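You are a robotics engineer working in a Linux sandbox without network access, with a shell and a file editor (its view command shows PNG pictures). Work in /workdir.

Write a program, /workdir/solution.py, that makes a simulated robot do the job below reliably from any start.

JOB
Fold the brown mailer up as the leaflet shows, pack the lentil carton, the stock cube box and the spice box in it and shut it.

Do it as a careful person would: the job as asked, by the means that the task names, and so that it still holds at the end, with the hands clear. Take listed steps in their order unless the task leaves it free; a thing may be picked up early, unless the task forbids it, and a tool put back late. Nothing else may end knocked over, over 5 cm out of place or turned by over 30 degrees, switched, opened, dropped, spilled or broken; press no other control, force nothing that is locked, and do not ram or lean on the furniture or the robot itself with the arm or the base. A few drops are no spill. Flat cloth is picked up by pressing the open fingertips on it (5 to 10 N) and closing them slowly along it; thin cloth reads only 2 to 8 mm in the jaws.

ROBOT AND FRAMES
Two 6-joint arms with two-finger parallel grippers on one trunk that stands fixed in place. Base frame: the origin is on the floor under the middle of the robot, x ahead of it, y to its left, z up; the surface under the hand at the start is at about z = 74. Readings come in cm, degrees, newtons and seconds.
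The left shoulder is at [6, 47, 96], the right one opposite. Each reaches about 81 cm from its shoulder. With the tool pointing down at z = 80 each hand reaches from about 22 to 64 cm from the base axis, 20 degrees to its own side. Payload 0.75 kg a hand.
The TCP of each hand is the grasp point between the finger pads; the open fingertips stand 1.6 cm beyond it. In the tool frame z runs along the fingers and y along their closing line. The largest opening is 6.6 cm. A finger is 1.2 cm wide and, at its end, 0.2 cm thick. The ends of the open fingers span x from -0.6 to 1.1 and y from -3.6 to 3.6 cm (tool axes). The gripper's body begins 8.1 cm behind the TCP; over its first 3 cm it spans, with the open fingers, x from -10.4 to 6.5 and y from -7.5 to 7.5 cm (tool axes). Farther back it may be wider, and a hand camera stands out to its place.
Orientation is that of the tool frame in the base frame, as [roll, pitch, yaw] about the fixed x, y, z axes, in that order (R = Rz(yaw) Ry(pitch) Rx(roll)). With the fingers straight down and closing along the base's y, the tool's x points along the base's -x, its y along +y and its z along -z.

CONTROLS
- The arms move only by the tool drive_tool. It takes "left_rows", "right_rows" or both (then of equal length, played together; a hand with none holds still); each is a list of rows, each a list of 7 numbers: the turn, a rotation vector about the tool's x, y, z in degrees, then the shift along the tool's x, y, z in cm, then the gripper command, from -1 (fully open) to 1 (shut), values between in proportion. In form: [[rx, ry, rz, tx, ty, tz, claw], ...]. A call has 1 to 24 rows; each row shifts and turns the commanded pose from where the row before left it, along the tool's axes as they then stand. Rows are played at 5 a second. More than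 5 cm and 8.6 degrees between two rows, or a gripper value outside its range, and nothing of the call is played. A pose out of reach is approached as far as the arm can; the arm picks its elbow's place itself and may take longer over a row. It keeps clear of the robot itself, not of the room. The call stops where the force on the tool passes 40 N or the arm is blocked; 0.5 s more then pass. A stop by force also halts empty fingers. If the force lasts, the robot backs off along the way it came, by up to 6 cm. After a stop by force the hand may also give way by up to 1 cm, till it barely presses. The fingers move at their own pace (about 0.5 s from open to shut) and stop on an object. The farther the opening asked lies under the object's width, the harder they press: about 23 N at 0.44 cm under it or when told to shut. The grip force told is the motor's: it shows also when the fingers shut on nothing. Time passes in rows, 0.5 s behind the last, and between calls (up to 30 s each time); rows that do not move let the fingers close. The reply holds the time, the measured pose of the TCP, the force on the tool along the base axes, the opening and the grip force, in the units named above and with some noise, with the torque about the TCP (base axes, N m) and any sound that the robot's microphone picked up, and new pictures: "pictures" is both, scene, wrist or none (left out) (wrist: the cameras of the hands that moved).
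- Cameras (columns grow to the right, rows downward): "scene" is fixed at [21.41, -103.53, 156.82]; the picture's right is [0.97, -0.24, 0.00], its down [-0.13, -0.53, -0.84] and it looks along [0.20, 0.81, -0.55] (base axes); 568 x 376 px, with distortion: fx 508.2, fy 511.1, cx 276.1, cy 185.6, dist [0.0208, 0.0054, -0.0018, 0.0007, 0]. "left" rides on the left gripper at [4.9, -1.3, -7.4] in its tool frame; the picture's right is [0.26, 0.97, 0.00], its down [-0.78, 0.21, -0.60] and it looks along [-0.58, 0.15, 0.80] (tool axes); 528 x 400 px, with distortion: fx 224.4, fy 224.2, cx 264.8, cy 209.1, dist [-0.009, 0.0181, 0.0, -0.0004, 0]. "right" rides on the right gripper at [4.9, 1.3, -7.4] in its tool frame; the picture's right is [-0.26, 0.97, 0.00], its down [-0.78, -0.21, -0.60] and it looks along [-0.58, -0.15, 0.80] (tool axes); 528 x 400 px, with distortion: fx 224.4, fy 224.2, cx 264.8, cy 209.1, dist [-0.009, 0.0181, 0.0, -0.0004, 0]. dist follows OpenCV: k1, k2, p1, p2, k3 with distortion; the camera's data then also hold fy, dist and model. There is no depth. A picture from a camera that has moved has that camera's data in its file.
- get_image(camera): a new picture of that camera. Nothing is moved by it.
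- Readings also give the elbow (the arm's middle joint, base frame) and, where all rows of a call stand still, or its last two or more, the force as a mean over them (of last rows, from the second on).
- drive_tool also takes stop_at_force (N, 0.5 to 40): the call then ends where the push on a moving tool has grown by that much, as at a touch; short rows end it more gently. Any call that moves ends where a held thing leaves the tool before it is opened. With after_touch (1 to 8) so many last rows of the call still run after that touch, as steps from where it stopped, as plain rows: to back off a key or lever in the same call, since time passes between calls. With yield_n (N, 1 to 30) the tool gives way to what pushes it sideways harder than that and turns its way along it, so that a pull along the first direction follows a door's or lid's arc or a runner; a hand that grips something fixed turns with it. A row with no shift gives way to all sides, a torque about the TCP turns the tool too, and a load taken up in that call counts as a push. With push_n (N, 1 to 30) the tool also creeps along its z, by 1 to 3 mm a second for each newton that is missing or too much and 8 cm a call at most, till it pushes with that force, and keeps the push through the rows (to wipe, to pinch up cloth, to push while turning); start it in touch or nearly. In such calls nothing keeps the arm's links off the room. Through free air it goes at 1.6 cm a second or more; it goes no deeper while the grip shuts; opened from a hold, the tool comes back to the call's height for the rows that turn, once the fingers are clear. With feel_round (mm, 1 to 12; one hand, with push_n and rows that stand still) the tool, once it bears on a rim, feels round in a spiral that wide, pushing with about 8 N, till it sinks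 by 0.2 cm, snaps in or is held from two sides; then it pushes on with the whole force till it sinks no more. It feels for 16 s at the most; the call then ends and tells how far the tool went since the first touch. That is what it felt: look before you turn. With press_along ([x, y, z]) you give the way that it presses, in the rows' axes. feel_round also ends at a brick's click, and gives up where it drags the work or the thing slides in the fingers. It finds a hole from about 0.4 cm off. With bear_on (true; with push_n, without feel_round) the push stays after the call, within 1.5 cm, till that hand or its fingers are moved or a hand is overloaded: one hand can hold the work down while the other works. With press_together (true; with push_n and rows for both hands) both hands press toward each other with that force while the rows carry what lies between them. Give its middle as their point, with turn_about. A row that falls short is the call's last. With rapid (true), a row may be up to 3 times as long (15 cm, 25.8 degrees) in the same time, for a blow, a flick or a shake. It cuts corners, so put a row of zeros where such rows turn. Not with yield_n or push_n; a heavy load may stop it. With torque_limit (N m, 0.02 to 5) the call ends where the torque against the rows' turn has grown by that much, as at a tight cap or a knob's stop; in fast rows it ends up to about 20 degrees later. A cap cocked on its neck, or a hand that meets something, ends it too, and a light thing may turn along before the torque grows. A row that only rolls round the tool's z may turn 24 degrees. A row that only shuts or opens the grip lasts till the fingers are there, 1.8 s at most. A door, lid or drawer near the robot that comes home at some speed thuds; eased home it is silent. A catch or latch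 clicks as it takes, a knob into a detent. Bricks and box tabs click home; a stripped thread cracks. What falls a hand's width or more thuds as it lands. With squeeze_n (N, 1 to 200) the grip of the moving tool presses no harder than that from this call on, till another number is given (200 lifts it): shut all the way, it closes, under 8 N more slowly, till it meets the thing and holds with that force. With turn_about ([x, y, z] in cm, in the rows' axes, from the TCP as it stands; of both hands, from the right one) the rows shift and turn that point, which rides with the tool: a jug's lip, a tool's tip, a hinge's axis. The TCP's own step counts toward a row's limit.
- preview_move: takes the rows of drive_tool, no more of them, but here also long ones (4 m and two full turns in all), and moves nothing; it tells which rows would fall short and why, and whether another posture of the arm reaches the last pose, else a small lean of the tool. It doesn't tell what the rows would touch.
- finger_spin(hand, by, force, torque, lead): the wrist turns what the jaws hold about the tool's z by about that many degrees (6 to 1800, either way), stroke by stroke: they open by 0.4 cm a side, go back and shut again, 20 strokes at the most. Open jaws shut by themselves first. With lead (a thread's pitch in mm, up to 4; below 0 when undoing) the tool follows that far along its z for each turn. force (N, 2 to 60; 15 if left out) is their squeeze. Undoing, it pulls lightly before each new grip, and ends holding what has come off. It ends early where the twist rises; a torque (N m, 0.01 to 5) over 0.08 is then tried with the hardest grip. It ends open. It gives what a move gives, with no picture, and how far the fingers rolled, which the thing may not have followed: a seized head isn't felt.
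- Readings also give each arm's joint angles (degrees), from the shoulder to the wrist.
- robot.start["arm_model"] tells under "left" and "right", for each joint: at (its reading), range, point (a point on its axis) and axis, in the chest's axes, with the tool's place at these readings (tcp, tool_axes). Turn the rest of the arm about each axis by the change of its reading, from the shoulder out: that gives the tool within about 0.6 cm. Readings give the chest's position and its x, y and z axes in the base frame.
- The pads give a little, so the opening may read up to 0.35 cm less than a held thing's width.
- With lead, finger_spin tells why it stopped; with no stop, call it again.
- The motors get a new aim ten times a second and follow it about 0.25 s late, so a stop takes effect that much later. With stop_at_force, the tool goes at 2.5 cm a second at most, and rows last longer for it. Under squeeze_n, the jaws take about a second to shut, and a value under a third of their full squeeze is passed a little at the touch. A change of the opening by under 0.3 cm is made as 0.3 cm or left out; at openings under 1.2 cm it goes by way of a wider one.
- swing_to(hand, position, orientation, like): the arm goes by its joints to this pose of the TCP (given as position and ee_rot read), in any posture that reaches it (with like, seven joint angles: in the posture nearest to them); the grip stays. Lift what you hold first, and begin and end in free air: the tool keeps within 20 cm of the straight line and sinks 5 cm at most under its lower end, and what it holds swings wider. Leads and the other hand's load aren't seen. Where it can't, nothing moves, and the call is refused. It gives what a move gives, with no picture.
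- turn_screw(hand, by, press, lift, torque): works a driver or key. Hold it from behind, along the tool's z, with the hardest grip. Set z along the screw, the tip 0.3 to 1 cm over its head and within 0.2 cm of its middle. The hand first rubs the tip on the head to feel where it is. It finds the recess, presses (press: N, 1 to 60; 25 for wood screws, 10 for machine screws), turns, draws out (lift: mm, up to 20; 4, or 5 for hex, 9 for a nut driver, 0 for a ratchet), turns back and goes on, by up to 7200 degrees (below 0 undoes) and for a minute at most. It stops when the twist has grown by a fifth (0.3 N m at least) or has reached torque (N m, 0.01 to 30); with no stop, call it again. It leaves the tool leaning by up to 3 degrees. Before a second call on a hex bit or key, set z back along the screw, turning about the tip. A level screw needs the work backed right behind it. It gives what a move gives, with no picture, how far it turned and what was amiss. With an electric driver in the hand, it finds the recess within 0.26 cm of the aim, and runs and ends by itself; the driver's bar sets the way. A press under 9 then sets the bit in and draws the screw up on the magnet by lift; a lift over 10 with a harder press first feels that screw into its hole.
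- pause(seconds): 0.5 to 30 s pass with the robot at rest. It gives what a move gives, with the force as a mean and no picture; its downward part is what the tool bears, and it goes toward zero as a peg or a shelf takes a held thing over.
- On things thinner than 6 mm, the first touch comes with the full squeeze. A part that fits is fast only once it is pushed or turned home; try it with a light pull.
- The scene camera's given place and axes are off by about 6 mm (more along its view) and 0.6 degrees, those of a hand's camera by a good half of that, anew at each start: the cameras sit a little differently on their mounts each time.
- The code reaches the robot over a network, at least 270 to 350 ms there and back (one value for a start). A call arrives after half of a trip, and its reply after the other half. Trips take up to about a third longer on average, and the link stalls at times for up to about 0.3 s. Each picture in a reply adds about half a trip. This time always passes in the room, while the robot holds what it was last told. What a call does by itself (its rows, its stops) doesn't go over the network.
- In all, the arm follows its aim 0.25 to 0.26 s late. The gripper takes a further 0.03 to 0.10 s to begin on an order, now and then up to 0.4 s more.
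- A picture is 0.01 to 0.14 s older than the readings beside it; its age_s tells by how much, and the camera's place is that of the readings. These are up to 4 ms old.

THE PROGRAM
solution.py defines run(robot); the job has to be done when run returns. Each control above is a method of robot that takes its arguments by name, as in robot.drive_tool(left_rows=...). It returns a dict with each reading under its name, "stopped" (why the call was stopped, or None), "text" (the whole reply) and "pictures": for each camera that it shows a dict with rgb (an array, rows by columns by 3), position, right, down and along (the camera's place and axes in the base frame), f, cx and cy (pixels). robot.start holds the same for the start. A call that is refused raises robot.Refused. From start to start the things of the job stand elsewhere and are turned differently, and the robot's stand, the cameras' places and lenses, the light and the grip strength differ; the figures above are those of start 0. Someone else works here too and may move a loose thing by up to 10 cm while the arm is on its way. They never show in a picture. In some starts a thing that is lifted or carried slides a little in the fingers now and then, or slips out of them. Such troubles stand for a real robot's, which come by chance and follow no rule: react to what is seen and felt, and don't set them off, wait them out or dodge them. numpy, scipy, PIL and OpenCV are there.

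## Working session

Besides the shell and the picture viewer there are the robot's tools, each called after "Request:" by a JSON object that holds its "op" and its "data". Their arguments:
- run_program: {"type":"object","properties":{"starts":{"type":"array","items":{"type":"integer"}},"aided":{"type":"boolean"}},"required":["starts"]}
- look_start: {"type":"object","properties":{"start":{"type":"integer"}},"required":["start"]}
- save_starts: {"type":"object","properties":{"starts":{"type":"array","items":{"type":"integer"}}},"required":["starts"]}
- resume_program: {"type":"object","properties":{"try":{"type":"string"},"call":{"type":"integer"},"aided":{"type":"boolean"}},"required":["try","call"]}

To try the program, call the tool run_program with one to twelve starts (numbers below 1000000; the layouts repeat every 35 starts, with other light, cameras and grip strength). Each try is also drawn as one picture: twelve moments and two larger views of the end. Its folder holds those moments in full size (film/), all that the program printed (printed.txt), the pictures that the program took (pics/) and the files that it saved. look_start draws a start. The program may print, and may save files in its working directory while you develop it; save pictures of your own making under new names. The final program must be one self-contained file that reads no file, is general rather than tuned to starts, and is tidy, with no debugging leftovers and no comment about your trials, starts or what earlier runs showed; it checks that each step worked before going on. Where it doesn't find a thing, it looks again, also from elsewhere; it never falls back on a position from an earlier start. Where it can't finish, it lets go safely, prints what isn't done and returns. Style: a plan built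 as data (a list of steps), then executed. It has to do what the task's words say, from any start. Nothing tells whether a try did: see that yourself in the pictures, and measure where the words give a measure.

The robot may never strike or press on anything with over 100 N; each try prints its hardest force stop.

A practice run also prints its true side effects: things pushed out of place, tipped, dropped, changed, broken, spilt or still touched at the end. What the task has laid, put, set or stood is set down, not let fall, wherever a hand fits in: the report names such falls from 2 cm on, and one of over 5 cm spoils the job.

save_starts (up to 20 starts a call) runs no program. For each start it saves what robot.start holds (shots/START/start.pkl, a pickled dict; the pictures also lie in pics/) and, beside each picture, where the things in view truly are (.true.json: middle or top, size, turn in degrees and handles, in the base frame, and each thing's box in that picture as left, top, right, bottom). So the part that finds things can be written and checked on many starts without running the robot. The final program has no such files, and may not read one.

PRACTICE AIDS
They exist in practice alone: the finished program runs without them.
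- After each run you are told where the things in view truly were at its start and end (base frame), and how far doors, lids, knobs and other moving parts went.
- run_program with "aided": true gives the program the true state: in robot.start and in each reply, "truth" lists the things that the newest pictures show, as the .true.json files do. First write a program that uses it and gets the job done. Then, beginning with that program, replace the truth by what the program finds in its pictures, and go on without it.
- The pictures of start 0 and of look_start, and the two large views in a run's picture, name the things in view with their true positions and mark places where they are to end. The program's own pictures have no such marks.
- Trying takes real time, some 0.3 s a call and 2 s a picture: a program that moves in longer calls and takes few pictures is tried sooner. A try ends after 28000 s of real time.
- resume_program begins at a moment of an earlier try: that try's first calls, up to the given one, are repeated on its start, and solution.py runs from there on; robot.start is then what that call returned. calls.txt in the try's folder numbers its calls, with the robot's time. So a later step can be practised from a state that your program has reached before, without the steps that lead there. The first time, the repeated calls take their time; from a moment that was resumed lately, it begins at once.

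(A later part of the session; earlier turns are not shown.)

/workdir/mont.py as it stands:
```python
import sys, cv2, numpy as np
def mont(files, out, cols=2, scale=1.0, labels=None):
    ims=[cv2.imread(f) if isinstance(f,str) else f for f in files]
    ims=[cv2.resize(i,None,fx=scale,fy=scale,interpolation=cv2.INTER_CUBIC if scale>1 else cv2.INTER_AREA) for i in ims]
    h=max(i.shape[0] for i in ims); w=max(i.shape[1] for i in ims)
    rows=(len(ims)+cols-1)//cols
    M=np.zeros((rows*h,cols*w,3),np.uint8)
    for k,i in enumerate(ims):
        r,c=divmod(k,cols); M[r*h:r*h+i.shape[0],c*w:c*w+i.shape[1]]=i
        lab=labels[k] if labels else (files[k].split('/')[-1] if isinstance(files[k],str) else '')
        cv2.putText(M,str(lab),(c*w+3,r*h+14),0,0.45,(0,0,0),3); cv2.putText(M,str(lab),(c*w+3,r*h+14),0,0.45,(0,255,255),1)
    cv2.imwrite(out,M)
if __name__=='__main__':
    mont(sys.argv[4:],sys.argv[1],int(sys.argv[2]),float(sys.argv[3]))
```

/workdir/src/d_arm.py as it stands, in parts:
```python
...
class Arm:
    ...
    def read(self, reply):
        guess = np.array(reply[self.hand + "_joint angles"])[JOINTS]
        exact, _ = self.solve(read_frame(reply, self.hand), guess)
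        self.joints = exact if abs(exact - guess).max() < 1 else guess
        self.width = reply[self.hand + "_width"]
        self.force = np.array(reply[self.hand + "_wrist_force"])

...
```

```bash
cd /workdir && for s in 19 22 15; do echo == $s; grep -n 'roll_side' runs/071_start$s/moves.txt | sed -n '17,45p' | cut -c1-220; done; sed -n 1525,1545p solution.py; grep -h -A1 '^39[0-9]' runs/071_start19/calls.txt | cut -c1-200 | head -30
```

```text
== 19
182:#382 roll_side:1513 l [-2.8  9.2  6.4] e[ 0.2 -0.   0.1] r1 w0.0 F[-1. -0. 25.] r [  0.  -21.5   9. ] e[ 0.   0.1 -0. ] r0 w5.0 F[ 6.  3. -5.]
183:#383 roll_side:1515 l [-2.8  9.2  6.4] e[ 0.2 -0.   0.1] r1 w0.0 F[-1. -1. 23.] r [ -3.  -11.4   7.1] e[ 0.3 -0.3 -0.1] r0 w1.5 F[-5. -6.  3.]
184:#384 roll_side:1517 l [-2.8  9.2  6.4] e[ 0.2 -0.   0.1] r1 w0.0 F[-0.  0. 23.] r [-2.8 -9.6  6.3] e[ 0.5 -0.4 -0.1] r0 w2.98 F[ -6. -10.   5.]
185:#385 roll_side:1520 l [-2.8  9.2  6.4] e[0.2 0.  0.1] r1 w0.0 F[-1.  1. 24.] r [-2.8 -8.9  3.5] e[ 0.4 -0.3 -0.5] r1 w3.9 F[-1. -3.  6.]
186:#387 roll_side:1526 l [-2.8  9.2  6.4] e[0.2 0.  0.1] r1 w0.0 F[-2.  1. 24.] r [-3.1 -7.9  2.8] e[ 0.2 -0.1  0.1] r0 w4.35 F[ -5. -10.   3.]
187:#389 roll_side:1530 l [-2.7  9.3  6.4] e[0.3 0.1 0.1] r1 w0.0 F[-1.  0. 24.] r [-2.9 -9.1  2. ] e[0.4 0.2 0.3] r1 w1.73 F[ 9. 14. -5.]
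188:#390 roll_side:1533 l [-2.7  9.3  6.4] e[0.3 0.1 0.1] r1 w0.0 F[-1.  0. 23.] r [-3.2 -9.2  2.1] e[0.1 0.3 0.1] r1 w2.0 F[ 8. 14. -4.]
189:#391 roll_side:1534 l [-2.7  9.3  6.4] e[0.3 0.1 0.1] r1 w0.0 F[-0. -0. 23.] r [-3.3 -9.2  2.1] e[0.  0.2 0.1] r1 w1.7 F[ 7. 13.  1.]
190:#392 roll_side:1536 l [-2.7  9.2  6.4] e[0.3 0.  0.1] r1 w0.0 F[-1. -2. 21.] r [-3.1 -8.9  1.7] e[ 0.2 -0.1  0.7] r1 w2.25 F[ -7. -11.  12.]
191:#393 roll_side:1537 r [-2.8 -9.1  1.8] e[0. 0. 0.] r0 w1.65 F[-5. -8.  1.]
232:#481 roll_side:1507 l [-2.9  9.2  7.9] e[0. 0. 0.] r0 w0.0 F[-2. -1.  3.]
268:#547 roll_side:1507 l [35.2 -4.9 15. ] e[ 0. -0. -0.] r0 w6.6 F[-1. -0.  3.]
== 22
187:#385 roll_side:1513 l [-2.8  9.1  6.4] e[ 0.2 -0.1  0.1] r1 w0.0 F[ 0.  0. 24.] r [  0.2 -21.6   9.1] e[ 0.2 -0.   0. ] r0 w5.0 F[ 7.  4. -5.]
188:#386 roll_side:1515 l [-2.8  9.1  6.4] e[ 0.2 -0.1  0.1] r1 w0.0 F[-2.  1. 24.] r [ -3.2 -11.2   7. ] e[ 0.1 -0.2 -0.1] r0 w1.5 F[-5. -5.  3.]
189:#387 roll_side:1517 l [-2.8  9.2  6.4] e[ 0.2 -0.1  0.1] r1 w0.0 F[-1.  2. 24.] r [-3.1 -9.5  6.6] e[ 0.2 -0.3  0.1] r1 w2.99 F[-6. -9.  6.]
190:#388 roll_side:1520 l [-2.8  9.1  6.4] e[ 0.2 -0.1  0.1] r1 w0.0 F[-1.  1. 25.] r [-3.  -9.   3.8] e[ 0.3 -0.3 -0.2] r1 w3.93 F[-1. -1.  6.]
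191:#390 roll_side:1526 l [-2.8  9.1  6.4] e[ 0.2 -0.1  0.1] r1 w0.0 F[-1.  0. 23.] r [-3.4 -7.8  2.8] e[-0.1 -0.   0.1] r1 w4.37 F[ -7. -11.   3.]
192:#392 roll_side:1530 l [-2.7  9.2  6.3] e[0.3 0.  0. ] r1 w0.0 F[-4.  3. 26.] r [-3.1 -9.   1.8] e[0.2 0.2 0.1] r1 w1.72 F[10. 15. -0.]
193:#393 roll_side:1533 l [-2.7  9.2  6.3] e[0.3 0.  0. ] r1 w0.0 F[-2.  1. 22.] r [-3.4 -9.2  2.1] e[-0.1  0.3  0.1] r0 w2.02 F[10. 17. -5.]
194:#394 roll_side:1534 l [-2.7  9.2  6.3] e[0.3 0.  0. ] r1 w0.0 F[-2.  2. 24.] r [-3.6 -9.1  2.1] e[-0.3  0.3  0.1] r1 w1.62 F[ 8. 15.  0.]
195:#395 roll_side:1536 l [-2.7  9.2  6.3] e[ 0.3 -0.   0. ] r1 w0.0 F[-1.  1. 23.] r [-3.3 -8.8  1.4] e[-0.   0.1  0.4] r0 w2.33 F[ 1. -0.  5.]
196:#396 roll_side:1537 r [-3.2 -9.   1.4] e[0. 0. 0.] r0 w1.63 F[-1. -2. -0.]
236:#470 roll_side:1507 l [30.9  1.1 15. ] e[-0.  0.  0.] r0 w6.6 F[0. 0. 3.]
271:#535 roll_side:1507 l [31.   1.1 15. ] e[ 0. -0.  0.] r0 w6.6 F[1. 1. 3.]
== 15
174:#349 roll_side:1545 l [-3.4  9.6  8.6] e[-0.1  0.2 -0.2] r0 w2.46 F[ 0.  1. -5.] r [-2.1 -4.6  0.3] e[-0.3 -0.1 -0.2] r1 w0.0 F[-2. -1.  8.]
175:#350 roll_side:1546 l [-3.7 18.1 12.8] e[-0.2  0.1 -0.2] r0 w2.46 F[ 6. -3. -3.] r [-2.1 -4.6  0.3] e[-0.3 -0.1 -0.2] r1 w0.0 F[-2. -1.  8.]
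185:#370 roll_side:1507 l [-3.   9.   6.3] e[ 0.  -0.2  0. ] r0 w0.0 F[-2.  1. 24.]
186:#372 roll_side:1512 l [-3.   9.1  6.3] e[ 0.  -0.2  0. ] r0 w0.0 F[-1. -0. 23.] r [ -0.  -21.6   2.8] e[-0.  -0.1 -0. ] r1 w4.99 F[-5. -3.  4.]
187:#374 roll_side:1513 l [-3.   9.2  6.3] e[ 0. -0.  0.] r1 w0.0 F[-2. -1. 24.] r [  0.2 -21.5   9. ] e[ 0.2  0.1 -0.1] r0 w4.99 F[ 7.  3. -5.]
188:#375 roll_side:1515 l [-2.9  9.2  6.3] e[ 0.1 -0.  -0. ] r1 w0.0 F[-3.  1. 23.] r [ -3.1 -11.2   7.2] e[ 0.2 -0.1 -0. ] r0 w1.49 F[-5. -6.  4.]
189:#376 roll_side:1517 l [-2.9  9.2  6.3] e[ 0.1 -0.   0. ] r1 w0.0 F[-2.  1. 23.] r [-3.  -9.4  6.5] e[ 0.3 -0.2  0.1] r1 w2.98 F[ -7. -10.   5.]
190:#377 roll_side:1520 l [-2.9  9.2  6.3] e[ 0.1 -0.   0. ] r1 w0.0 F[-2.  0. 23.] r [-2.9 -8.8  3.5] e[ 0.4 -0.1 -0.5] r1 w3.9 F[-2. -3.  5.]
191:#379 roll_side:1526 l [-2.9  9.2  6.3] e[ 0.1 -0.   0. ] r1 w0.0 F[-1.  1. 23.] r [-2.9 -7.9  2.8] e[ 0.4 -0.1  0.1] r1 w4.26 F[ -6. -11.   2.]
192:#381 roll_side:1530 l [-2.8  9.3  6.3] e[0.2 0.1 0. ] r1 w0.0 F[-2.  0. 23.] r [-2.7 -9.1  2. ] e[0.6 0.2 0.3] r1 w1.62 F[ 9. 14. -2.]
193:#382 roll_side:1533 l [-2.8  9.3  6.3] e[0.2 0.1 0. ] r1 w0.0 F[-2.  0. 22.] r [-3.1 -9.1  2.1] e[0.2 0.4 0.1] r1 w1.97 F[ 9. 16. -6.]
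194:#383 roll_side:1534 l [-2.8  9.3  6.3] e[0.2 0.1 0. ] r1 w0.0 F[-1.  1. 22.] r [-3.2 -9.   2.2] e[0.1 0.4 0.2] r1 w1.7 F[ 5. 10.  0.]
195:#384 roll_side:1536 l [-2.8  9.3  6.3] e[0.2 0.1 0. ] r1 w0.0 F[-2.  1. 22.] r [-3.2 -8.8  1.2] e[0.1 0.1 0.2] r0 w2.37 F[-2. -5.  6.]
196:#385 roll_side:1537 l [-2.8  9.3  6.3] e[0.2 0.1 0. ] r1 w0.0 F[-2.  0. 24.] r [-2.9 -9.3  1.3] e[0.4 0.2 0.3] r0 w0.82 F[ 9. 14. -2.]
197:#387 roll_side:1533 l [-2.8  9.3  6.3] e[0.2 0.1 0. ] r1 w0.0 F[-1. -0. 23.] r [-3.1 -9.2  2.1] e[0.2 0.2 0.1] r0 w1.92 F[ 6. 10. -5.]
198:#388 roll_side:1534 l [-2.8  9.3  6.3] e[0.2 0.1 0. ] r1 w0.0 F[-2.  1. 23.] r [-3.1 -9.3  2.2] e[0.2 0.1 0.2] r0 w0.88 F[ 2.  1. -0.]
199:#389 roll_side:1540 l [-2.8  9.3  6.3] e[0.2 0.1 0. ] r1 w0.0 F[-1. -2. 23.] r [-3.  -9.3  1.7] e[0.3 0.1 0.4] r1 w0.93 F[-3. -5. 18.]
200:#390 roll_side:1541 l [-2.8  9.3  6.3] e[0.2 0.1 0. ] r1 w0.0 F[-2.  0. 23.] r [-3.  -9.3  1.5] e[0.3 0.1 0.2] r0 w0.86 F[ -7. -10.   6.]
201:#391 roll_side:1542 l [-2.8  9.3  6.3] e[0.2 0.1 0. ] r1 w0.0 F[-1.  2. 22.] r [-3.1 -9.3  1.3] e[ 0.2  0.2 -0. ] r0 w1.47 F[-2. -4.  2.]
202:#392 roll_side:1545 l [-2.8  9.3  6.3] e[0.2 0.1 0. ] r1 w0.0 F[-2.  1. 23.] r [-3.3 -9.4  8.7] e[-0.   0.  -0.1] r0 w2.46 F[ 0.  0. -5.]
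203:#393 roll_side:1546 l [-2.8  9.3  6.3] e[0.2 0.1 0. ] r1 w0.0 F[-2.  0. 22.] r [ -3.3 -17.9  13. ] e[ 0.2  0.1 -0. ] r0 w2.46 F[ 6.  7. -3.]
204:#394 roll_side:1548 l [-5.  19.2 13.5] e[-0.  -0.   0.2] r0 w0.0 F[ 6. -2. -3.]
        raise Failed(f"the {name} side does not fold in")
    hand.go(*[astride(*spot) for spot in ((-7.3, 5.1, 46), (-7, 4.8, 40), (-6.5, 4.4, 30), (-6, 3.9, 20),
                                          (-5.7, 3.3, 10), (-5.6, 2.7))])
    let_set(cell, 3)
    clicks = cell.clicks
    hand.go(*[astride(*spot) for spot in ((-5.8, 2.1), (-6.1, 1.5), (-6.5, 1.1), (-6.9, 1), (-7.3, 1), (-7.7, 1.2),
                                          (-8.1, 1.4), (-8.5, 1.7))])
    for _ in range(4):
        hand.go(lead(-8.5, 2, 1.9, 0.3, 0))
        hand.go(hand.here(opening=0), squeeze_n=12)
        if hand.arm.width > 1.2:
            hand.go(astride(-7.7, 2), astride(-7.7, 1)._replace(pace=0.3), squeeze_n=200)
            hand.go(lead(-8.5, 1, 1.5, 0.3, 0), lead(-9.5, 1, 0, 0.2, 0))
            let_set(cell, 2)
            continue
        hand.go(hand.here(-0.7 * Z, 0, 0.15, -15 * Z))
        hand.go(hand.here())
        hand.go(hand.here(opening=1.5), squeeze_n=200)
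        if cell.clicks >= clicks + 2:
            break
    hand.go(hand.here(opening=2.5), hand.here(7.5 * Z, pace=1.5))
390 819.7 s drive_tool
391 821.1 s drive_tool
392 822.9 s drive_tool
393 824.0 s drive_tool
394 824.4 s get_image
395 824.9 s get_image
396 826.6 s drive_tool
397 828.3 s drive_tool
398 829.6 s drive_tool
399 831.1 s drive_tool
400 832.8 s drive_tool
```

```bash
cd /workdir && grep -A8 'roll_side:1537' runs/071_start19/moves.txt | cut -c1-220; grep -A8 'roll_side:1537' runs/071_start22/moves.txt | cut -c1-220; python3 view.py 71.19 fail
```

```text
#393 roll_side:1537 r [-2.8 -9.1  1.8] e[0. 0. 0.] r0 w1.65 F[-5. -8.  1.]
#396 <lambda>:1794 r [-2.7 -8.8  2. ] e[0.1 0.2 0.2] r1 w2.88 F[ 6. 10. -0.]
#397 <lambda>:1795 r [-4.3 -8.8 10.1] e[0.1 0.3 1. ] r1 w2.88 F[ 5.  9. -3.]
#398 <lambda>:1796 r [ -4.1 -12.7  12.9] e[0.3 0.4 1. ] r1 w2.9 F[ 6. 11. -1.]
#399 <lambda>:1794 l [-2.6  9.3  6.5] e[0.1 0.1 0. ] r0 w1.2 F[ 0.  0. -4.]
#400 <lambda>:1795 l [-2.3 13.3 12.9] e[ 0.6 -0.   0.4] r1 w1.2 F[ 6. -2. -2.]
#401 <lambda>:1796 l [-2.5 17.4 13. ] e[0.3 0.  0.4] r1 w1.2 F[ 7. -2. -3.]
#403 make_ready:1010 l [-6.8 19.1 15. ] e[0. 0. 0.] r1 w6.6 F[ 1. -1.  2.]
#405 make_ready:1010 r [ -7.2 -23.1  14.9] e[ 0.  -0.2 -0.1] r0 w6.6 F[ 2.  0. -4.]
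#396 roll_side:1537 r [-3.2 -9.   1.4] e[0. 0. 0.] r0 w1.63 F[-1. -2. -0.]
#399 <lambda>:1794 r [-3.3 -8.8  1.5] e[-0.2  0.2  0.1] r1 w2.86 F[ 1.  2. -4.]
#400 <lambda>:1795 r [-5.1 -8.4  9.8] e[-0.2  0.6  1.1] r1 w2.74 F[ 5. 10. -4.]
#401 <lambda>:1796 r [ -4.7 -12.7  12.9] e[0.1 0.3 1. ] r1 w2.75 F[ 7. 11. -1.]
#402 <lambda>:1794 l [-2.7  9.   6.5] e[ 0.1 -0.1  0.1] r0 w1.21 F[ 1. -1. -4.]
#403 <lambda>:1795 l [-2.5 13.3 13.3] e[0.4 0.  0.7] r1 w1.21 F[ 6. -3. -3.]
#404 <lambda>:1796 l [-2.5 17.2 13.1] e[ 0.4 -0.1  0.6] r1 w1.21 F[ 6. -2. -4.]
#406 make_ready:1010 l [-6.4 18.9 15.2] e[ 0.1 -0.   0.2] r0 w6.6 F[ 3. -1. -3.]
#408 make_ready:1010 r [ -7.5 -23.3  15. ] e[ 0.2 -0.2 -0. ] r1 w6.56 F[-1. -1. -1.]
runs/071_start19 18
```

View /workdir/v/a.png

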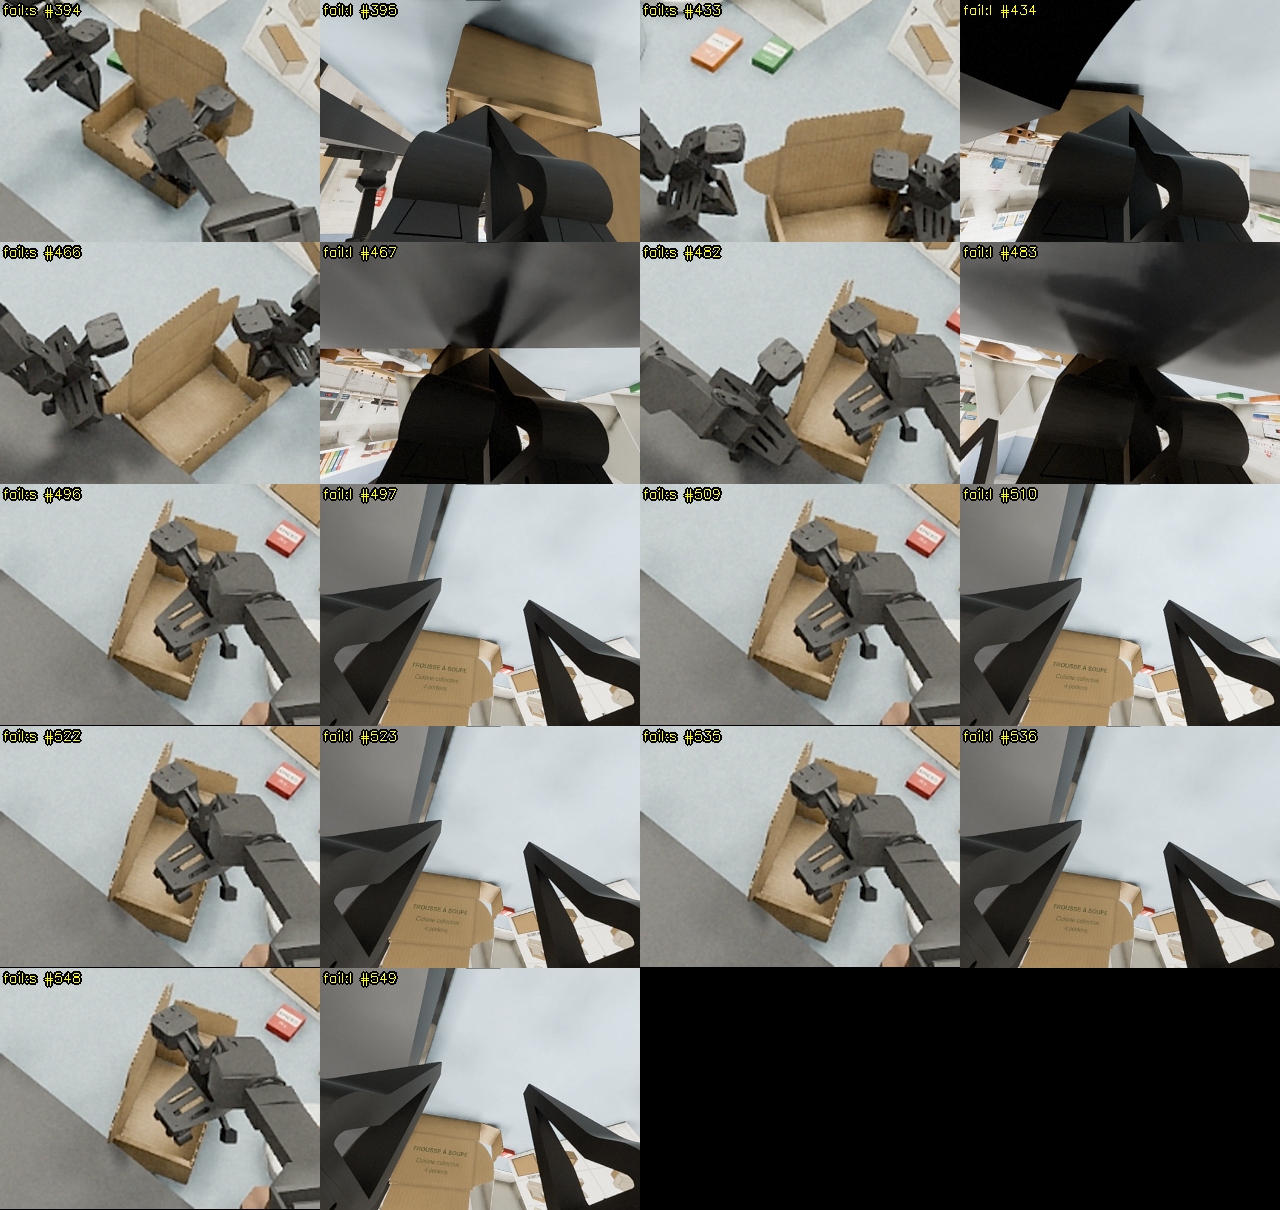

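```bash
cd /workdir && cat > t23.py <<'E'
import glob,re,sys
for d in sorted(glob.glob('runs/0[67]*_start*')):
    n=int(d[5:8])
    if n<64: continue
    try: L=open(d+'/moves.txt').read().split('\n')
    except: continue
    out=[]
    R=[l for l in L if 'roll_side' in l]
    for i,l in enumerate(R):
        for h,s in (('l',1),('r',-1)):
            m=re.search(h+r' \[([^\]]*)\] e\[([^\]]*)\] r(\d+) w(\S+) F',l)
            if not m: continue
            p=list(map(float,m[1].split())); w=float(m[4])
            if 8.5<s*p[1]<9.8 and p[2]<2.6 and 0.3<w<2.3: out.append(f'{h}{w:.2f}@{p[0]:.1f},{s*p[1]:.1f},{p[2]:.1f}')
    l=[o for o in out if o[0]=='l']; r=[o for o in out if o[0]=='r']
    print(d[5:],' '.join(l[:1]+l[2:3]),'|',' '.join(r[:1]+r[2:3]),len(l),len(r))
E
python3 t23.py
```

```text
066_start0 l1.89@-3.1,9.1,1.7 l1.41@-3.3,9.4,2.0 | r1.48@-3.7,8.6,2.0 r0.89@-3.6,9.0,2.1 6 6
066_start1 l1.36@-3.1,9.2,1.8 l1.22@-3.5,9.4,1.9 | r1.53@-3.4,9.1,2.1 r0.88@-3.8,9.0,2.1 6 6
066_start12 l1.46@-3.2,9.6,1.8 l0.86@-3.5,9.7,1.7 | r1.68@-2.8,9.4,1.9 r1.58@-3.2,9.5,2.1 6 9
066_start2 l1.63@-3.1,9.1,1.6 l1.36@-3.5,9.3,2.0 | r1.61@-3.0,9.2,1.7 r1.54@-3.3,9.3,2.0 6 10
066_start31 l1.58@-3.2,9.2,1.6 l0.86@-3.5,9.6,1.8 | r1.49@-3.2,9.4,1.6 r0.86@-3.5,9.4,1.8 6 10
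066_start34 l1.64@-2.9,9.3,1.7 l1.44@-3.3,9.4,2.0 | r1.48@-3.3,9.2,1.6 r1.92@-3.5,9.6,1.7 6 4
066_start7 l1.73@-3.1,9.2,1.6 l0.88@-3.3,9.6,1.9 | r1.65@-3.1,9.4,1.8 r1.55@-3.3,9.5,2.0 6 12
066_start9 l1.74@-3.0,9.2,1.8 l1.51@-3.3,9.4,2.1 | r1.46@-3.4,9.2,1.6 r1.90@-3.4,9.7,1.8 11 4
067_start2  |  0 0
068_start0 l1.89@-3.1,9.2,1.6 l1.48@-3.3,9.4,2.0 | r1.55@-3.1,9.1,1.9 r0.89@-3.1,9.5,2.0 11 6
068_start10  |  0 0
068_start3 l1.47@-3.1,9.3,1.6 l1.33@-3.4,9.4,1.9 | r1.61@-3.0,9.1,1.8 r1.70@-3.3,9.2,2.1 6 16
068_start34  |  0 0
068_start4 l1.58@-3.2,9.3,1.5 l0.86@-3.2,9.7,1.9 | r1.69@-3.3,9.0,1.8 r1.63@-3.6,9.1,2.1 6 11
068_start6  |  0 0
068_start8 l1.51@-3.0,9.3,1.5 l0.84@-3.3,9.7,1.9 | r1.51@-3.1,9.4,1.5 r0.84@-3.4,9.4,1.8 6 10
068_start9 l1.65@-3.1,9.2,1.7 l1.43@-3.5,9.4,1.9 | r1.57@-3.1,9.0,1.8 r1.43@-3.4,9.2,2.2 11 10
069_start9  |  0 0
070_start10 l1.42@-3.0,9.3,1.7 l1.20@-3.5,9.6,1.8 | r1.57@-3.0,9.0,2.0 r0.85@-3.4,9.3,1.9 6 11
070_start11 l1.76@-2.9,9.2,1.8 l1.54@-3.3,9.4,2.0 | r1.73@-3.0,9.2,1.9 r1.68@-3.3,9.2,2.2 14 27
070_start13  |  0 0
070_start15 l1.49@-3.3,9.5,1.7 l0.85@-3.6,9.5,1.7 | r1.65@-2.6,9.2,2.0 r1.71@-3.0,9.2,2.2 5 7
070_start16 l1.63@-3.2,9.3,1.7 l1.43@-3.4,9.5,2.0 | r1.57@-3.0,9.0,1.8 r1.56@-3.4,9.1,2.2 9 11
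070_start17 l1.68@-3.1,9.3,1.7 l1.43@-3.5,9.5,1.9 | r1.75@-2.9,9.1,1.9 r1.75@-3.3,9.2,2.1 11 15
070_start18 l1.85@-3.3,9.1,1.6 l1.32@-3.5,9.3,1.9 | r1.54@-2.9,9.1,1.8 r0.87@-3.2,9.5,1.8 11 6
070_start19 l1.62@-3.1,9.2,1.7 l1.40@-3.3,9.4,2.0 | r1.70@-2.8,9.1,2.0 r1.75@-3.2,9.3,2.3 11 22
070_start20 l1.58@-3.1,9.2,1.6 l0.86@-3.3,9.6,1.8 | r1.65@-3.1,9.1,1.9 r1.45@-3.4,9.2,2.1 6 11
070_start34 l1.60@-3.0,9.4,1.7 l0.84@-3.3,9.6,2.0 | r1.64@-3.0,8.9,1.9 r1.72@-3.4,8.9,2.2 6 16
070_start6 l1.49@-3.1,9.7,1.8 l0.89@-3.3,9.7,1.5 | r1.66@-3.1,8.9,2.0 r1.51@-3.4,9.0,2.1 5 16
070_start9 l1.65@-3.3,9.2,1.5 l1.40@-3.4,9.4,1.8 | r1.71@-3.0,9.1,1.8 r1.74@-3.2,9.2,2.1 16 13
071_start11 l1.55@-3.2,9.3,1.6 l0.86@-3.4,9.6,1.9 | r1.65@-2.8,9.2,2.0 r1.73@-3.2,9.2,2.2 6 9
071_start13 l1.68@-3.4,9.3,1.6 l1.36@-3.6,9.4,2.0 | r1.71@-3.0,9.0,1.9 r1.75@-3.3,9.2,1.9 9 10
071_start15 l1.34@-3.2,9.2,1.7 l1.26@-3.5,9.5,1.7 | r1.62@-2.7,9.1,2.0 r1.70@-3.2,9.0,2.2 9 9
071_start19 l0.93@-3.4,9.4,1.8 l0.85@-3.6,9.6,1.9 | r1.73@-2.9,9.1,2.0 r1.70@-3.3,9.2,2.1 6 5
071_start21  |  0 0
071_start22 l1.56@-3.2,9.3,1.7 l0.87@-3.5,9.6,1.9 | r1.72@-3.1,9.0,1.8 r1.62@-3.6,9.1,2.1 6 4
071_start23 l1.78@-3.4,9.1,1.6 l1.26@-3.4,9.4,1.9 | r1.66@-3.0,9.1,1.9 r1.49@-3.2,9.2,2.1 9 9
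071_start24 l1.61@-3.0,9.3,1.8 l0.88@-3.4,9.6,2.0 | r1.72@-2.9,9.1,1.9 r1.78@-3.3,9.2,2.1 6 9
071_start25 l1.44@-3.3,9.2,1.5 l1.29@-3.6,9.4,1.8 | r1.69@-2.9,9.2,1.9 r1.63@-3.3,9.2,2.1 14 10
071_start26  |  0 0
071_start6 l1.49@-3.2,9.6,1.7 l0.84@-3.4,9.7,1.7 | r1.46@-3.0,9.0,1.8 r1.20@-3.5,9.2,2.0 10 11
071_start9 l1.65@-3.2,9.2,1.5 l1.37@-3.6,9.4,1.9 | r1.71@-2.9,9.1,2.0 r1.79@-3.3,9.2,2.1 9 15
```

```bash
cd /workdir && for s in 11 13 15 23 24 25 6 9; do echo == $s; grep -E 'roll_side:15(34|36|37|40|41)' runs/071_start$s/moves.txt | python3 -c "
import sys,re
for l in sys.stdin:
    ms=re.findall(r'([lr]) \[([^\]]*)\] e\[([^\]]*)\] r(\d+) w(\S+) F\[([^\]]*)\]',l)
    a=[m for m in ms if float(m[4])>0.1][0]; b=[m for m in ms if float(m[4])<=0.1]
    print('  ',l.split()[1][-2:],a[0],'z',a[1].split()[2],'e',' '.join(a[2].split()),'w',a[4],'| holder',' '.join(b[0][2].split()) if b else '',' F',' '.join(b[0][5].split()) if b else '')
"; grep -E 'heard' runs/071_start$s/dev.txt | head -4 | tr '\n' ' '; echo; done 2>&1 | cut -c1-150; grep -B3 -A3 STOP runs/070_start15/dev.txt | cut -c1-250 | head -20
```

```text
== 11
   34 l z 1.9 e -0.1 0.2 -0.1 w 0.86 | holder -0.1 -0.2 -0.2  F -0. -1. 17.
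   40 l z 1.3 e -0.1 0.2 0. w 0.88 | holder -0.1 -0.2 -0.2  F 0. 0. 18.
   41 l z 1.3 e -0. 0.2 0. w 0.86 | holder -0.1 -0.2 -0.2  F -2. -1. 19.
   34 r z 2.2 e 0.1 0.2 0.2 w 1.73 | holder 0.2 -0. 0.1  F -3. 0. 24.
   36 r z 1.3 e 0.1 -0.1 0.3 w 2.35 | holder 0.2 -0.1 0.1  F -1. 1. 26.
   37 r z 1.3 e 0.3 -0.1 0.3 w 0.83 | holder 0.3 -0. 0.1  F -3. 0. 25.
   34 r z 2.2 e 0.2 -0.1 0.2 w 0.86 | holder 0.3 -0. 0.1  F -2. 1. 26.
   40 r z 1.6 e 0.3 -0.1 0.3 w 0.93 | holder 0.3 -0. 0.1  F -2. 1. 25.
   41 r z 1.4 e 0.3 -0.1 0.1 w 0.88 | holder 0.3 -0. 0.1  F -2. 1. 24.
    # 357 heard: click, click     # 403 heard: click, click 
== 13
   34 l z 2. e -0.3 -0. 0. w 1.36 | holder -0.2 0.3 -0.2  F -1. 1. 13.
   36 l z 1.1 e 0.1 0.1 0.1 w 2.31 | holder -0.1 0.3 -0.2  F -1. -0. 15.
   37 l z 1.1 e 0.1 0.1 0.1 w 0.84 | holder -0. 0.2 -0.2  F -0. -1. 15.
   34 l z 1.9 e 0.1 0.1 -0.1 w 0.88 | holder -0. 0.2 -0.2  F -0. -1. 15.
   40 l z 1.6 e 0.2 0.1 0.3 w 0.88 | holder -0. 0.2 -0.2  F 0. 0. 14.
   41 l z 1.6 e 0.2 0.1 0.3 w 0.88 | holder -0. 0.2 -0.2  F -0. -1. 15.
   34 r z 1.9 e -0. 0.3 -0.1 w 1.75 | holder 0.1 0. 0.  F -2. 1. 20.
   36 r z 1.5 e 0.4 -0. 0.5 w 2.06 | holder 0.2 0. 0.  F -2. 1. 21.
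   37 r z 1.6 e 0.4 0.3 0.6 w 1.65 | holder 0.2 0. 0.  F -2. 1. 23.
   34 r z 2.2 e 0.2 -0. 0.2 w 0.88 | holder 0.2 0. 0.  F -2. -0. 22.
   40 r z 1.8 e 0.2 0. 0.5 w 0.88 | holder 0.2 0.1 0.  F -1. 1. 21.
   41 r z 1.7 e 0.3 0.1 0.4 w 0.88 | holder 0.2 0.1 0.  F -2. 1. 21.
    # 407 heard: click, click     # 457 heard: click, click 
== 15
   34 l z 1.7 e -0.2 0. -0.3 w 1.26 | holder -0.3 0. -0.2  F -3. -1. 6.
   36 l z 1. e -0. 0. 0. w 2.34 | holder -0.3 0. -0.2  F -2. -2. 6.
   37 l z 0.9 e 0.1 -0. -0.1 w 0.82 | holder -0.2 -0.1 -0.2  F -2. -1. 7.
   34 l z 1.8 e 0.1 0.1 -0.2 w 0.86 | holder -0.3 -0. -0.2  F -1. -0. 7.
   40 l z 1.4 e 0.2 0. 0.1 w 0.91 | holder -0.3 -0.1 -0.2  F -1. 1. 6.
   41 l z 1.3 e 0.2 0.1 -0. w 0.86 | holder -0.3 -0.1 -0.2  F -1. -1. 8.
   34 r z 2.2 e 0.1 0.4 0.2 w 1.7 | holder 0.2 0.1 0.  F -1. 1. 22.
   36 r z 1.2 e 0.1 0.1 0.2 w 2.37 | holder 0.2 0.1 0.  F -2. 1. 22.
   37 r z 1.3 e 0.4 0.2 0.3 w 0.82 | holder 0.2 0.1 0.  F -2. 0. 24.
   34 r z 2.2 e 0.2 0.1 0.2 w 0.88 | holder 0.2 0.1 0.  F -2. 1. 23.
   40 r z 1.7 e 0.3 0.1 0.4 w 0.93 | holder 0.2 0.1 0.  F -1. -2. 23.
   41 r z 1.5 e 0.3 0.1 0.2 w 0.86 | holder 0.2 0.1 0.  F -2. 0. 23.
    # 346 heard: click, click     # 388 heard: click, click 
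== 23
   34 l z 1.9 e -0.1 -0.1 -0.1 w 1.26 | holder -0.1 0.1 0.1  F 1. 1. 15.
   36 l z 1.2 e -0. 0. 0.2 w 2.37 | holder -0.1 0.1 0.1  F -0. 1. 16.
   37 l z 1.1 e 0.1 0.1 0.1 w 0.83 | holder -0.1 0. 0.1  F -0. -0. 19.
   34 l z 2. e -0. -0.1 0. w 1.14 | holder -0.1 0. 0.1  F -2. -0. 18.
   40 l z 1.4 e 0.1 0.1 0.1 w 0.88 | holder -0.1 0. 0.1  F 0. -1. 18.
   41 l z 1.4 e 0.1 0.1 0.1 w 0.86 | holder -0.1 0. 0.1  F -0. -1. 19.
   34 r z 2.1 e 0.1 0.2 0.1 w 1.49 | holder 0.3 -0. 0.2  F -2. 1. 24.
   36 r z 1.3 e 0.3 -0.1 0.3 w 2.3 | holder 0.3 -0. 0.2  F -0. -1. 23.
   37 r z 1.3 e 0.3 0. 0.3 w 0.83 | holder 0.3 0. 0.2  F -1. 1. 24.
   34 r z 2.3 e 0.2 0. 0.3 w 0.86 | holder 0.3 0. 0.2  F -1. 1. 24.
   40 r z 1.8 e 0.4 0. 0.5 w 0.93 | holder 0.3 0.1 0.2  F -1. 1. 24.
   41 r z 1.6 e 0.4 0. 0.3 w 0.86 | holder 0.3 0. 0.2  F -2. 1. 26.
    # 354 heard: click, click     # 397 heard: click, click 
== 24
   34 l z 2. e -0.1 0.1 0. w 0.88 | holder -0.1 0. -0.1  F -1. -1. 18.
   40 l z 1.6 e -0. 0.1 0.3 w 0.9 | holder -0.1 0. -0.1  F 1. 1. 16.
   41 l z 1.5 e -0. 0.1 0.2 w 0.88 | holder -0.1 0. -0.1  F 0. -1. 17.
   34 r z 2.1 e 0. 0.3 0.1 w 1.78 | holder 0.1 -0.1 0.1  F -2. 1. 24.
   36 r z 1.5 e 0.3 -0. 0.5 w 2.38 | holder 0.1 -0.2 0.1  F -0. -1. 22.
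   37 r z 1.5 e 0.5 0. 0.5 w 0.84 | holder 0.1 -0.1 0.1  F -1. 0. 22.
   34 r z 2.3 e 0.2 0. 0.3 w 0.88 | holder 0.2 -0.1 0.1  F -1. 1. 23.
   40 r z 1.9 e 0.3 0. 0.6 w 0.92 | holder 0.2 -0.1 0.1  F -1. -1. 23.
   41 r z 1.7 e 0.3 0. 0.4 w 0.88 | holder 0.2 -0.1 0.1  F -2. -0. 23.
    # 327 heard: click, click     # 369 heard: click, click 
== 25
   34 l z 1.8 e -0.3 -0. -0.2 w 1.29 | holder -0.1 0.2 -0.  F 3. 4. 6.
   36 l z 1.1 e -0. 0.1 0.1 w 2.34 | holder -0.1 0.1 -0.  F 4. 4. 5.
   37 l z 0.9 e 0.2 -0. -0.1 w 0.86 | holder 0. 0. -0.  F 3. 2. 6.
   34 l z 1.7 e -0.1 0. -0.3 w 0.84 | holder -0. 0. -0.1  F 2. 0. 7.
   40 l z 1.7 e 0. 0. 0.4 w 0.84 | holder 0. 0. -0.  F 2. 2. 5.
   41 l z 1.6 e 0.1 -0. 0.3 w 0.84 | holder 0. -0. -0.1  F 0. -0. 7.
   34 l z 1.8 e -0.2 0. -0.2 w 0.87 | holder 0. -0. -0.  F 1. -0. 7.
   40 l z 1.2 e -0. -0. -0.1 w 0.91 | holder 0.1 -0.1 -0.  F 1. 1. 6.
   41 l z 1.2 e -0. -0. -0.1 w 0.87 | holder 0.1 -0.1 -0.  F 1. 0. 8.
   34 r z 2.1 e -0. 0.3 0.1 w 1.63 | holder 0.2 0. 0.1  F -3. 3. 25.
   36 r z 1.6 e 0.1 -0. 0.6 w 2.19 | holder 0.2 -0. 0.1  F -3. 1. 25.
   37 r z 1.6 e 0.4 -0. 0.6 w 0.84 | holder 0.2 0. 0.1  F -4. 3. 28.
   34 r z 2.2 e 0.1 -0. 0.2 w 0.87 | holder 0.3 0.1 0.1  F -2. 2. 26.
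   40 r z 1.7 e 0.3 -0. 0.4 w 0.91 | holder 0.3 0.1 0.1  F -3. 1. 25.
   41 r z 1.6 e 0.3 -0. 0.3 w 0.87 | holder 0.3 0.1 0.1  F -3. 2. 26.
    # 327 heard: click, click     # 371 heard: click, click 
== 6
   34 l z 1.7 e -0.1 0.2 -0.3 w 0.84 | holder -0.2 0.1 0.  F -3. -3. 19.
   40 l z 1.7 e -0.1 0.2 0.4 w 0.84 | holder -0.1 0.1 -0.  F -2. -2. 17.
   41 l z 1.6 e -0.1 0.2 0.3 w 0.84 | holder -0.1 0.1 -0.  F -3. -3. 19.
   34 l z 1.6 e -0.2 0.2 -0.4 w 0.86 | holder -0.2 0.1 -0.  F -2. -2. 19.
   40 l z 1.2 e -0.1 0.2 -0.1 w 0.91 | holder -0.1 0.1 -0.  F -1. -1. 18.
   41 l z 1.2 e -0.1 0.2 -0.1 w 0.86 | holder -0.1 0.1 -0.  F -1. -2. 19.
   34 r z 2. e -0.2 0.3 -0. w 1.2 | holder 0.2 -0.1 0.2  F -1. 1. 26.
   40 r z 1.8 e -0.1 0.1 0.5 w 0.84 | holder 0.2 -0.1 0.2  F -2. -1. 25.
   41 r z 1.8 e -0.1 0.1 0.5 w 0.84 | holder 0.2 -0.1 0.2  F -3. 1. 26.
   34 r z 1.9 e -0. 0. -0.1 w 0.84 | holder 0.2 -0.2 0.2  F -2. 0. 25.
   40 r z 1.8 e -0. 0.1 0.5 w 0.84 | holder 0.2 -0.1 0.2  F -2. 1. 24.
   41 r z 1.8 e -0. 0.1 0.5 w 0.84 | holder 0.2 -0.1 0.2  F -3. 1. 26.
    # 321 heard: click, click     # 369 heard: click, click 
== 9
   34 l z 1.9 e -0.3 -0. -0.1 w 1.37 | holder -0. 0.1 -0.2  F 0. 1. 14.
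   36 l z 1.2 e 0. 0.1 0.2 w 2.32 | holder -0. 0.1 -0.2  F 1. 1. 13.
   37 l z 1. e 0.2 0. 0. w 0.81 | holder 0. 0. -0.2  F 1. 0. 15.
   34 l z 2. e 0.1 0.1 -0. w 0.84 | holder 0. 0. -0.2  F 1. 1. 14.
   40 l z 1.8 e 0.1 0. 0.5 w 0.84 | holder 0. 0. -0.2  F 2. 0. 13.
   41 l z 1.8 e 0.1 0. 0.5 w 0.84 | holder 0. 0. -0.2  F 1. 0. 15.
   34 r z 2.1 e -0. 0.2 0.1 w 1.79 | holder 0.1 -0.1 0.1  F -2. 0. 24.
   36 r z 1.6 e 0.4 -0.1 0.6 w 2.27 | holder 0.1 -0.1 0.1  F -1. -0. 22.
   37 r z 1.7 e 0.7 0. 0.7 w 0.81 | holder 0.2 -0.1 0.1  F -2. 2. 25.
   34 r z 2. e 0.2 0. 0. w 0.84 | holder 0.2 -0.1 0.1  F -1. 0. 24.
   40 r z 1.9 e 0.2 0. 0.6 w 0.84 | holder 0.2 -0. 0.1  F -1. -0. 23.
   41 r z 1.9 e 0.3 0. 0.6 w 0.84 | holder 0.2 -0. 0.1  F -1. 0. 22.
   34 r z 2.2 e 0.2 -0. 0.2 w 0.87 | holder 0.2 -0.1 0.1  F -1. 1. 24.
   40 r z 2.1 e 0.2 0.1 0.8 w 0.84 | holder 0.2 -0. 0.1  F -1. -0. 22.
   41 r z 2.1 e 0.3 0.1 0.8 w 0.87 | holder 0.2 -0. 0.1  F -1. 1. 23.
    # 335 heard: click, click     # 385 heard: click, click 
  look [41.9  4. ] 1.6 q[0.82] err [-0.1  0.1] 0.1 F=88 B=88 Lfe=78/94 Rfe=80/91
15 roll the left side in #346
  try
    # 362 STOP stopped in row 8 (left hand): the held thing left the tool; th ['roll_side:1524']
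    # 363 STOP stopped in row 1 (left hand): the held thing left the tool; th ['roll_side:1524']
    # 367 heard: click, click
  look [41.9  4. ] 1.7 q[0.81] err [0.  0.1] -0.1 Lfe=78/90 Lo=89/90 Lt=96/80 Li=92/99 Rfe=79/91
16 slide the box to the left #379
--
  look [42.1  9.8] -1.0 q[0.79] err [-0.   0.1] -0.2 Lt=96/80 Li=92/99 Rfe=78/91
17 roll the right side in #392
  try
    # 410 STOP stopped in row 3 (left hand): the force on the tool passed its ['roll_side:1527']
  FAILED: stopped in row 3 (left hand): the force on the tool passed its limit at 40 N (the readings are from 
   [fail] [ 0.  -0.4] -0.2 t0 Lbe=90 Lt=80 Li=99 Rfe=89 Ro=89 Rt=81 Ri=86 | l [-2.7  9.5  6.1] e[0. 0. 0.] w0.0 F[ 1. -0.  0.] r [-3.3 -9.5  1.7] e[0. 0. 0.] w1.94 F[ 3.  4. -0.]
  look [42.1  9.8] -1.0 q[0.03, 0.03, 0.04, 0.03, 0.05, 0.13, 0.27, 0.27, 0.24, 0.05, 0.06, 0.05, 0.06, 0.07, 0.05] err [ 15.5 -10.9] -83.5 TILT 89 Lt=96/80 Li=92/99 Rfe=78/89 Ro=0/52 Rt=0/57 Ri=16/53
```

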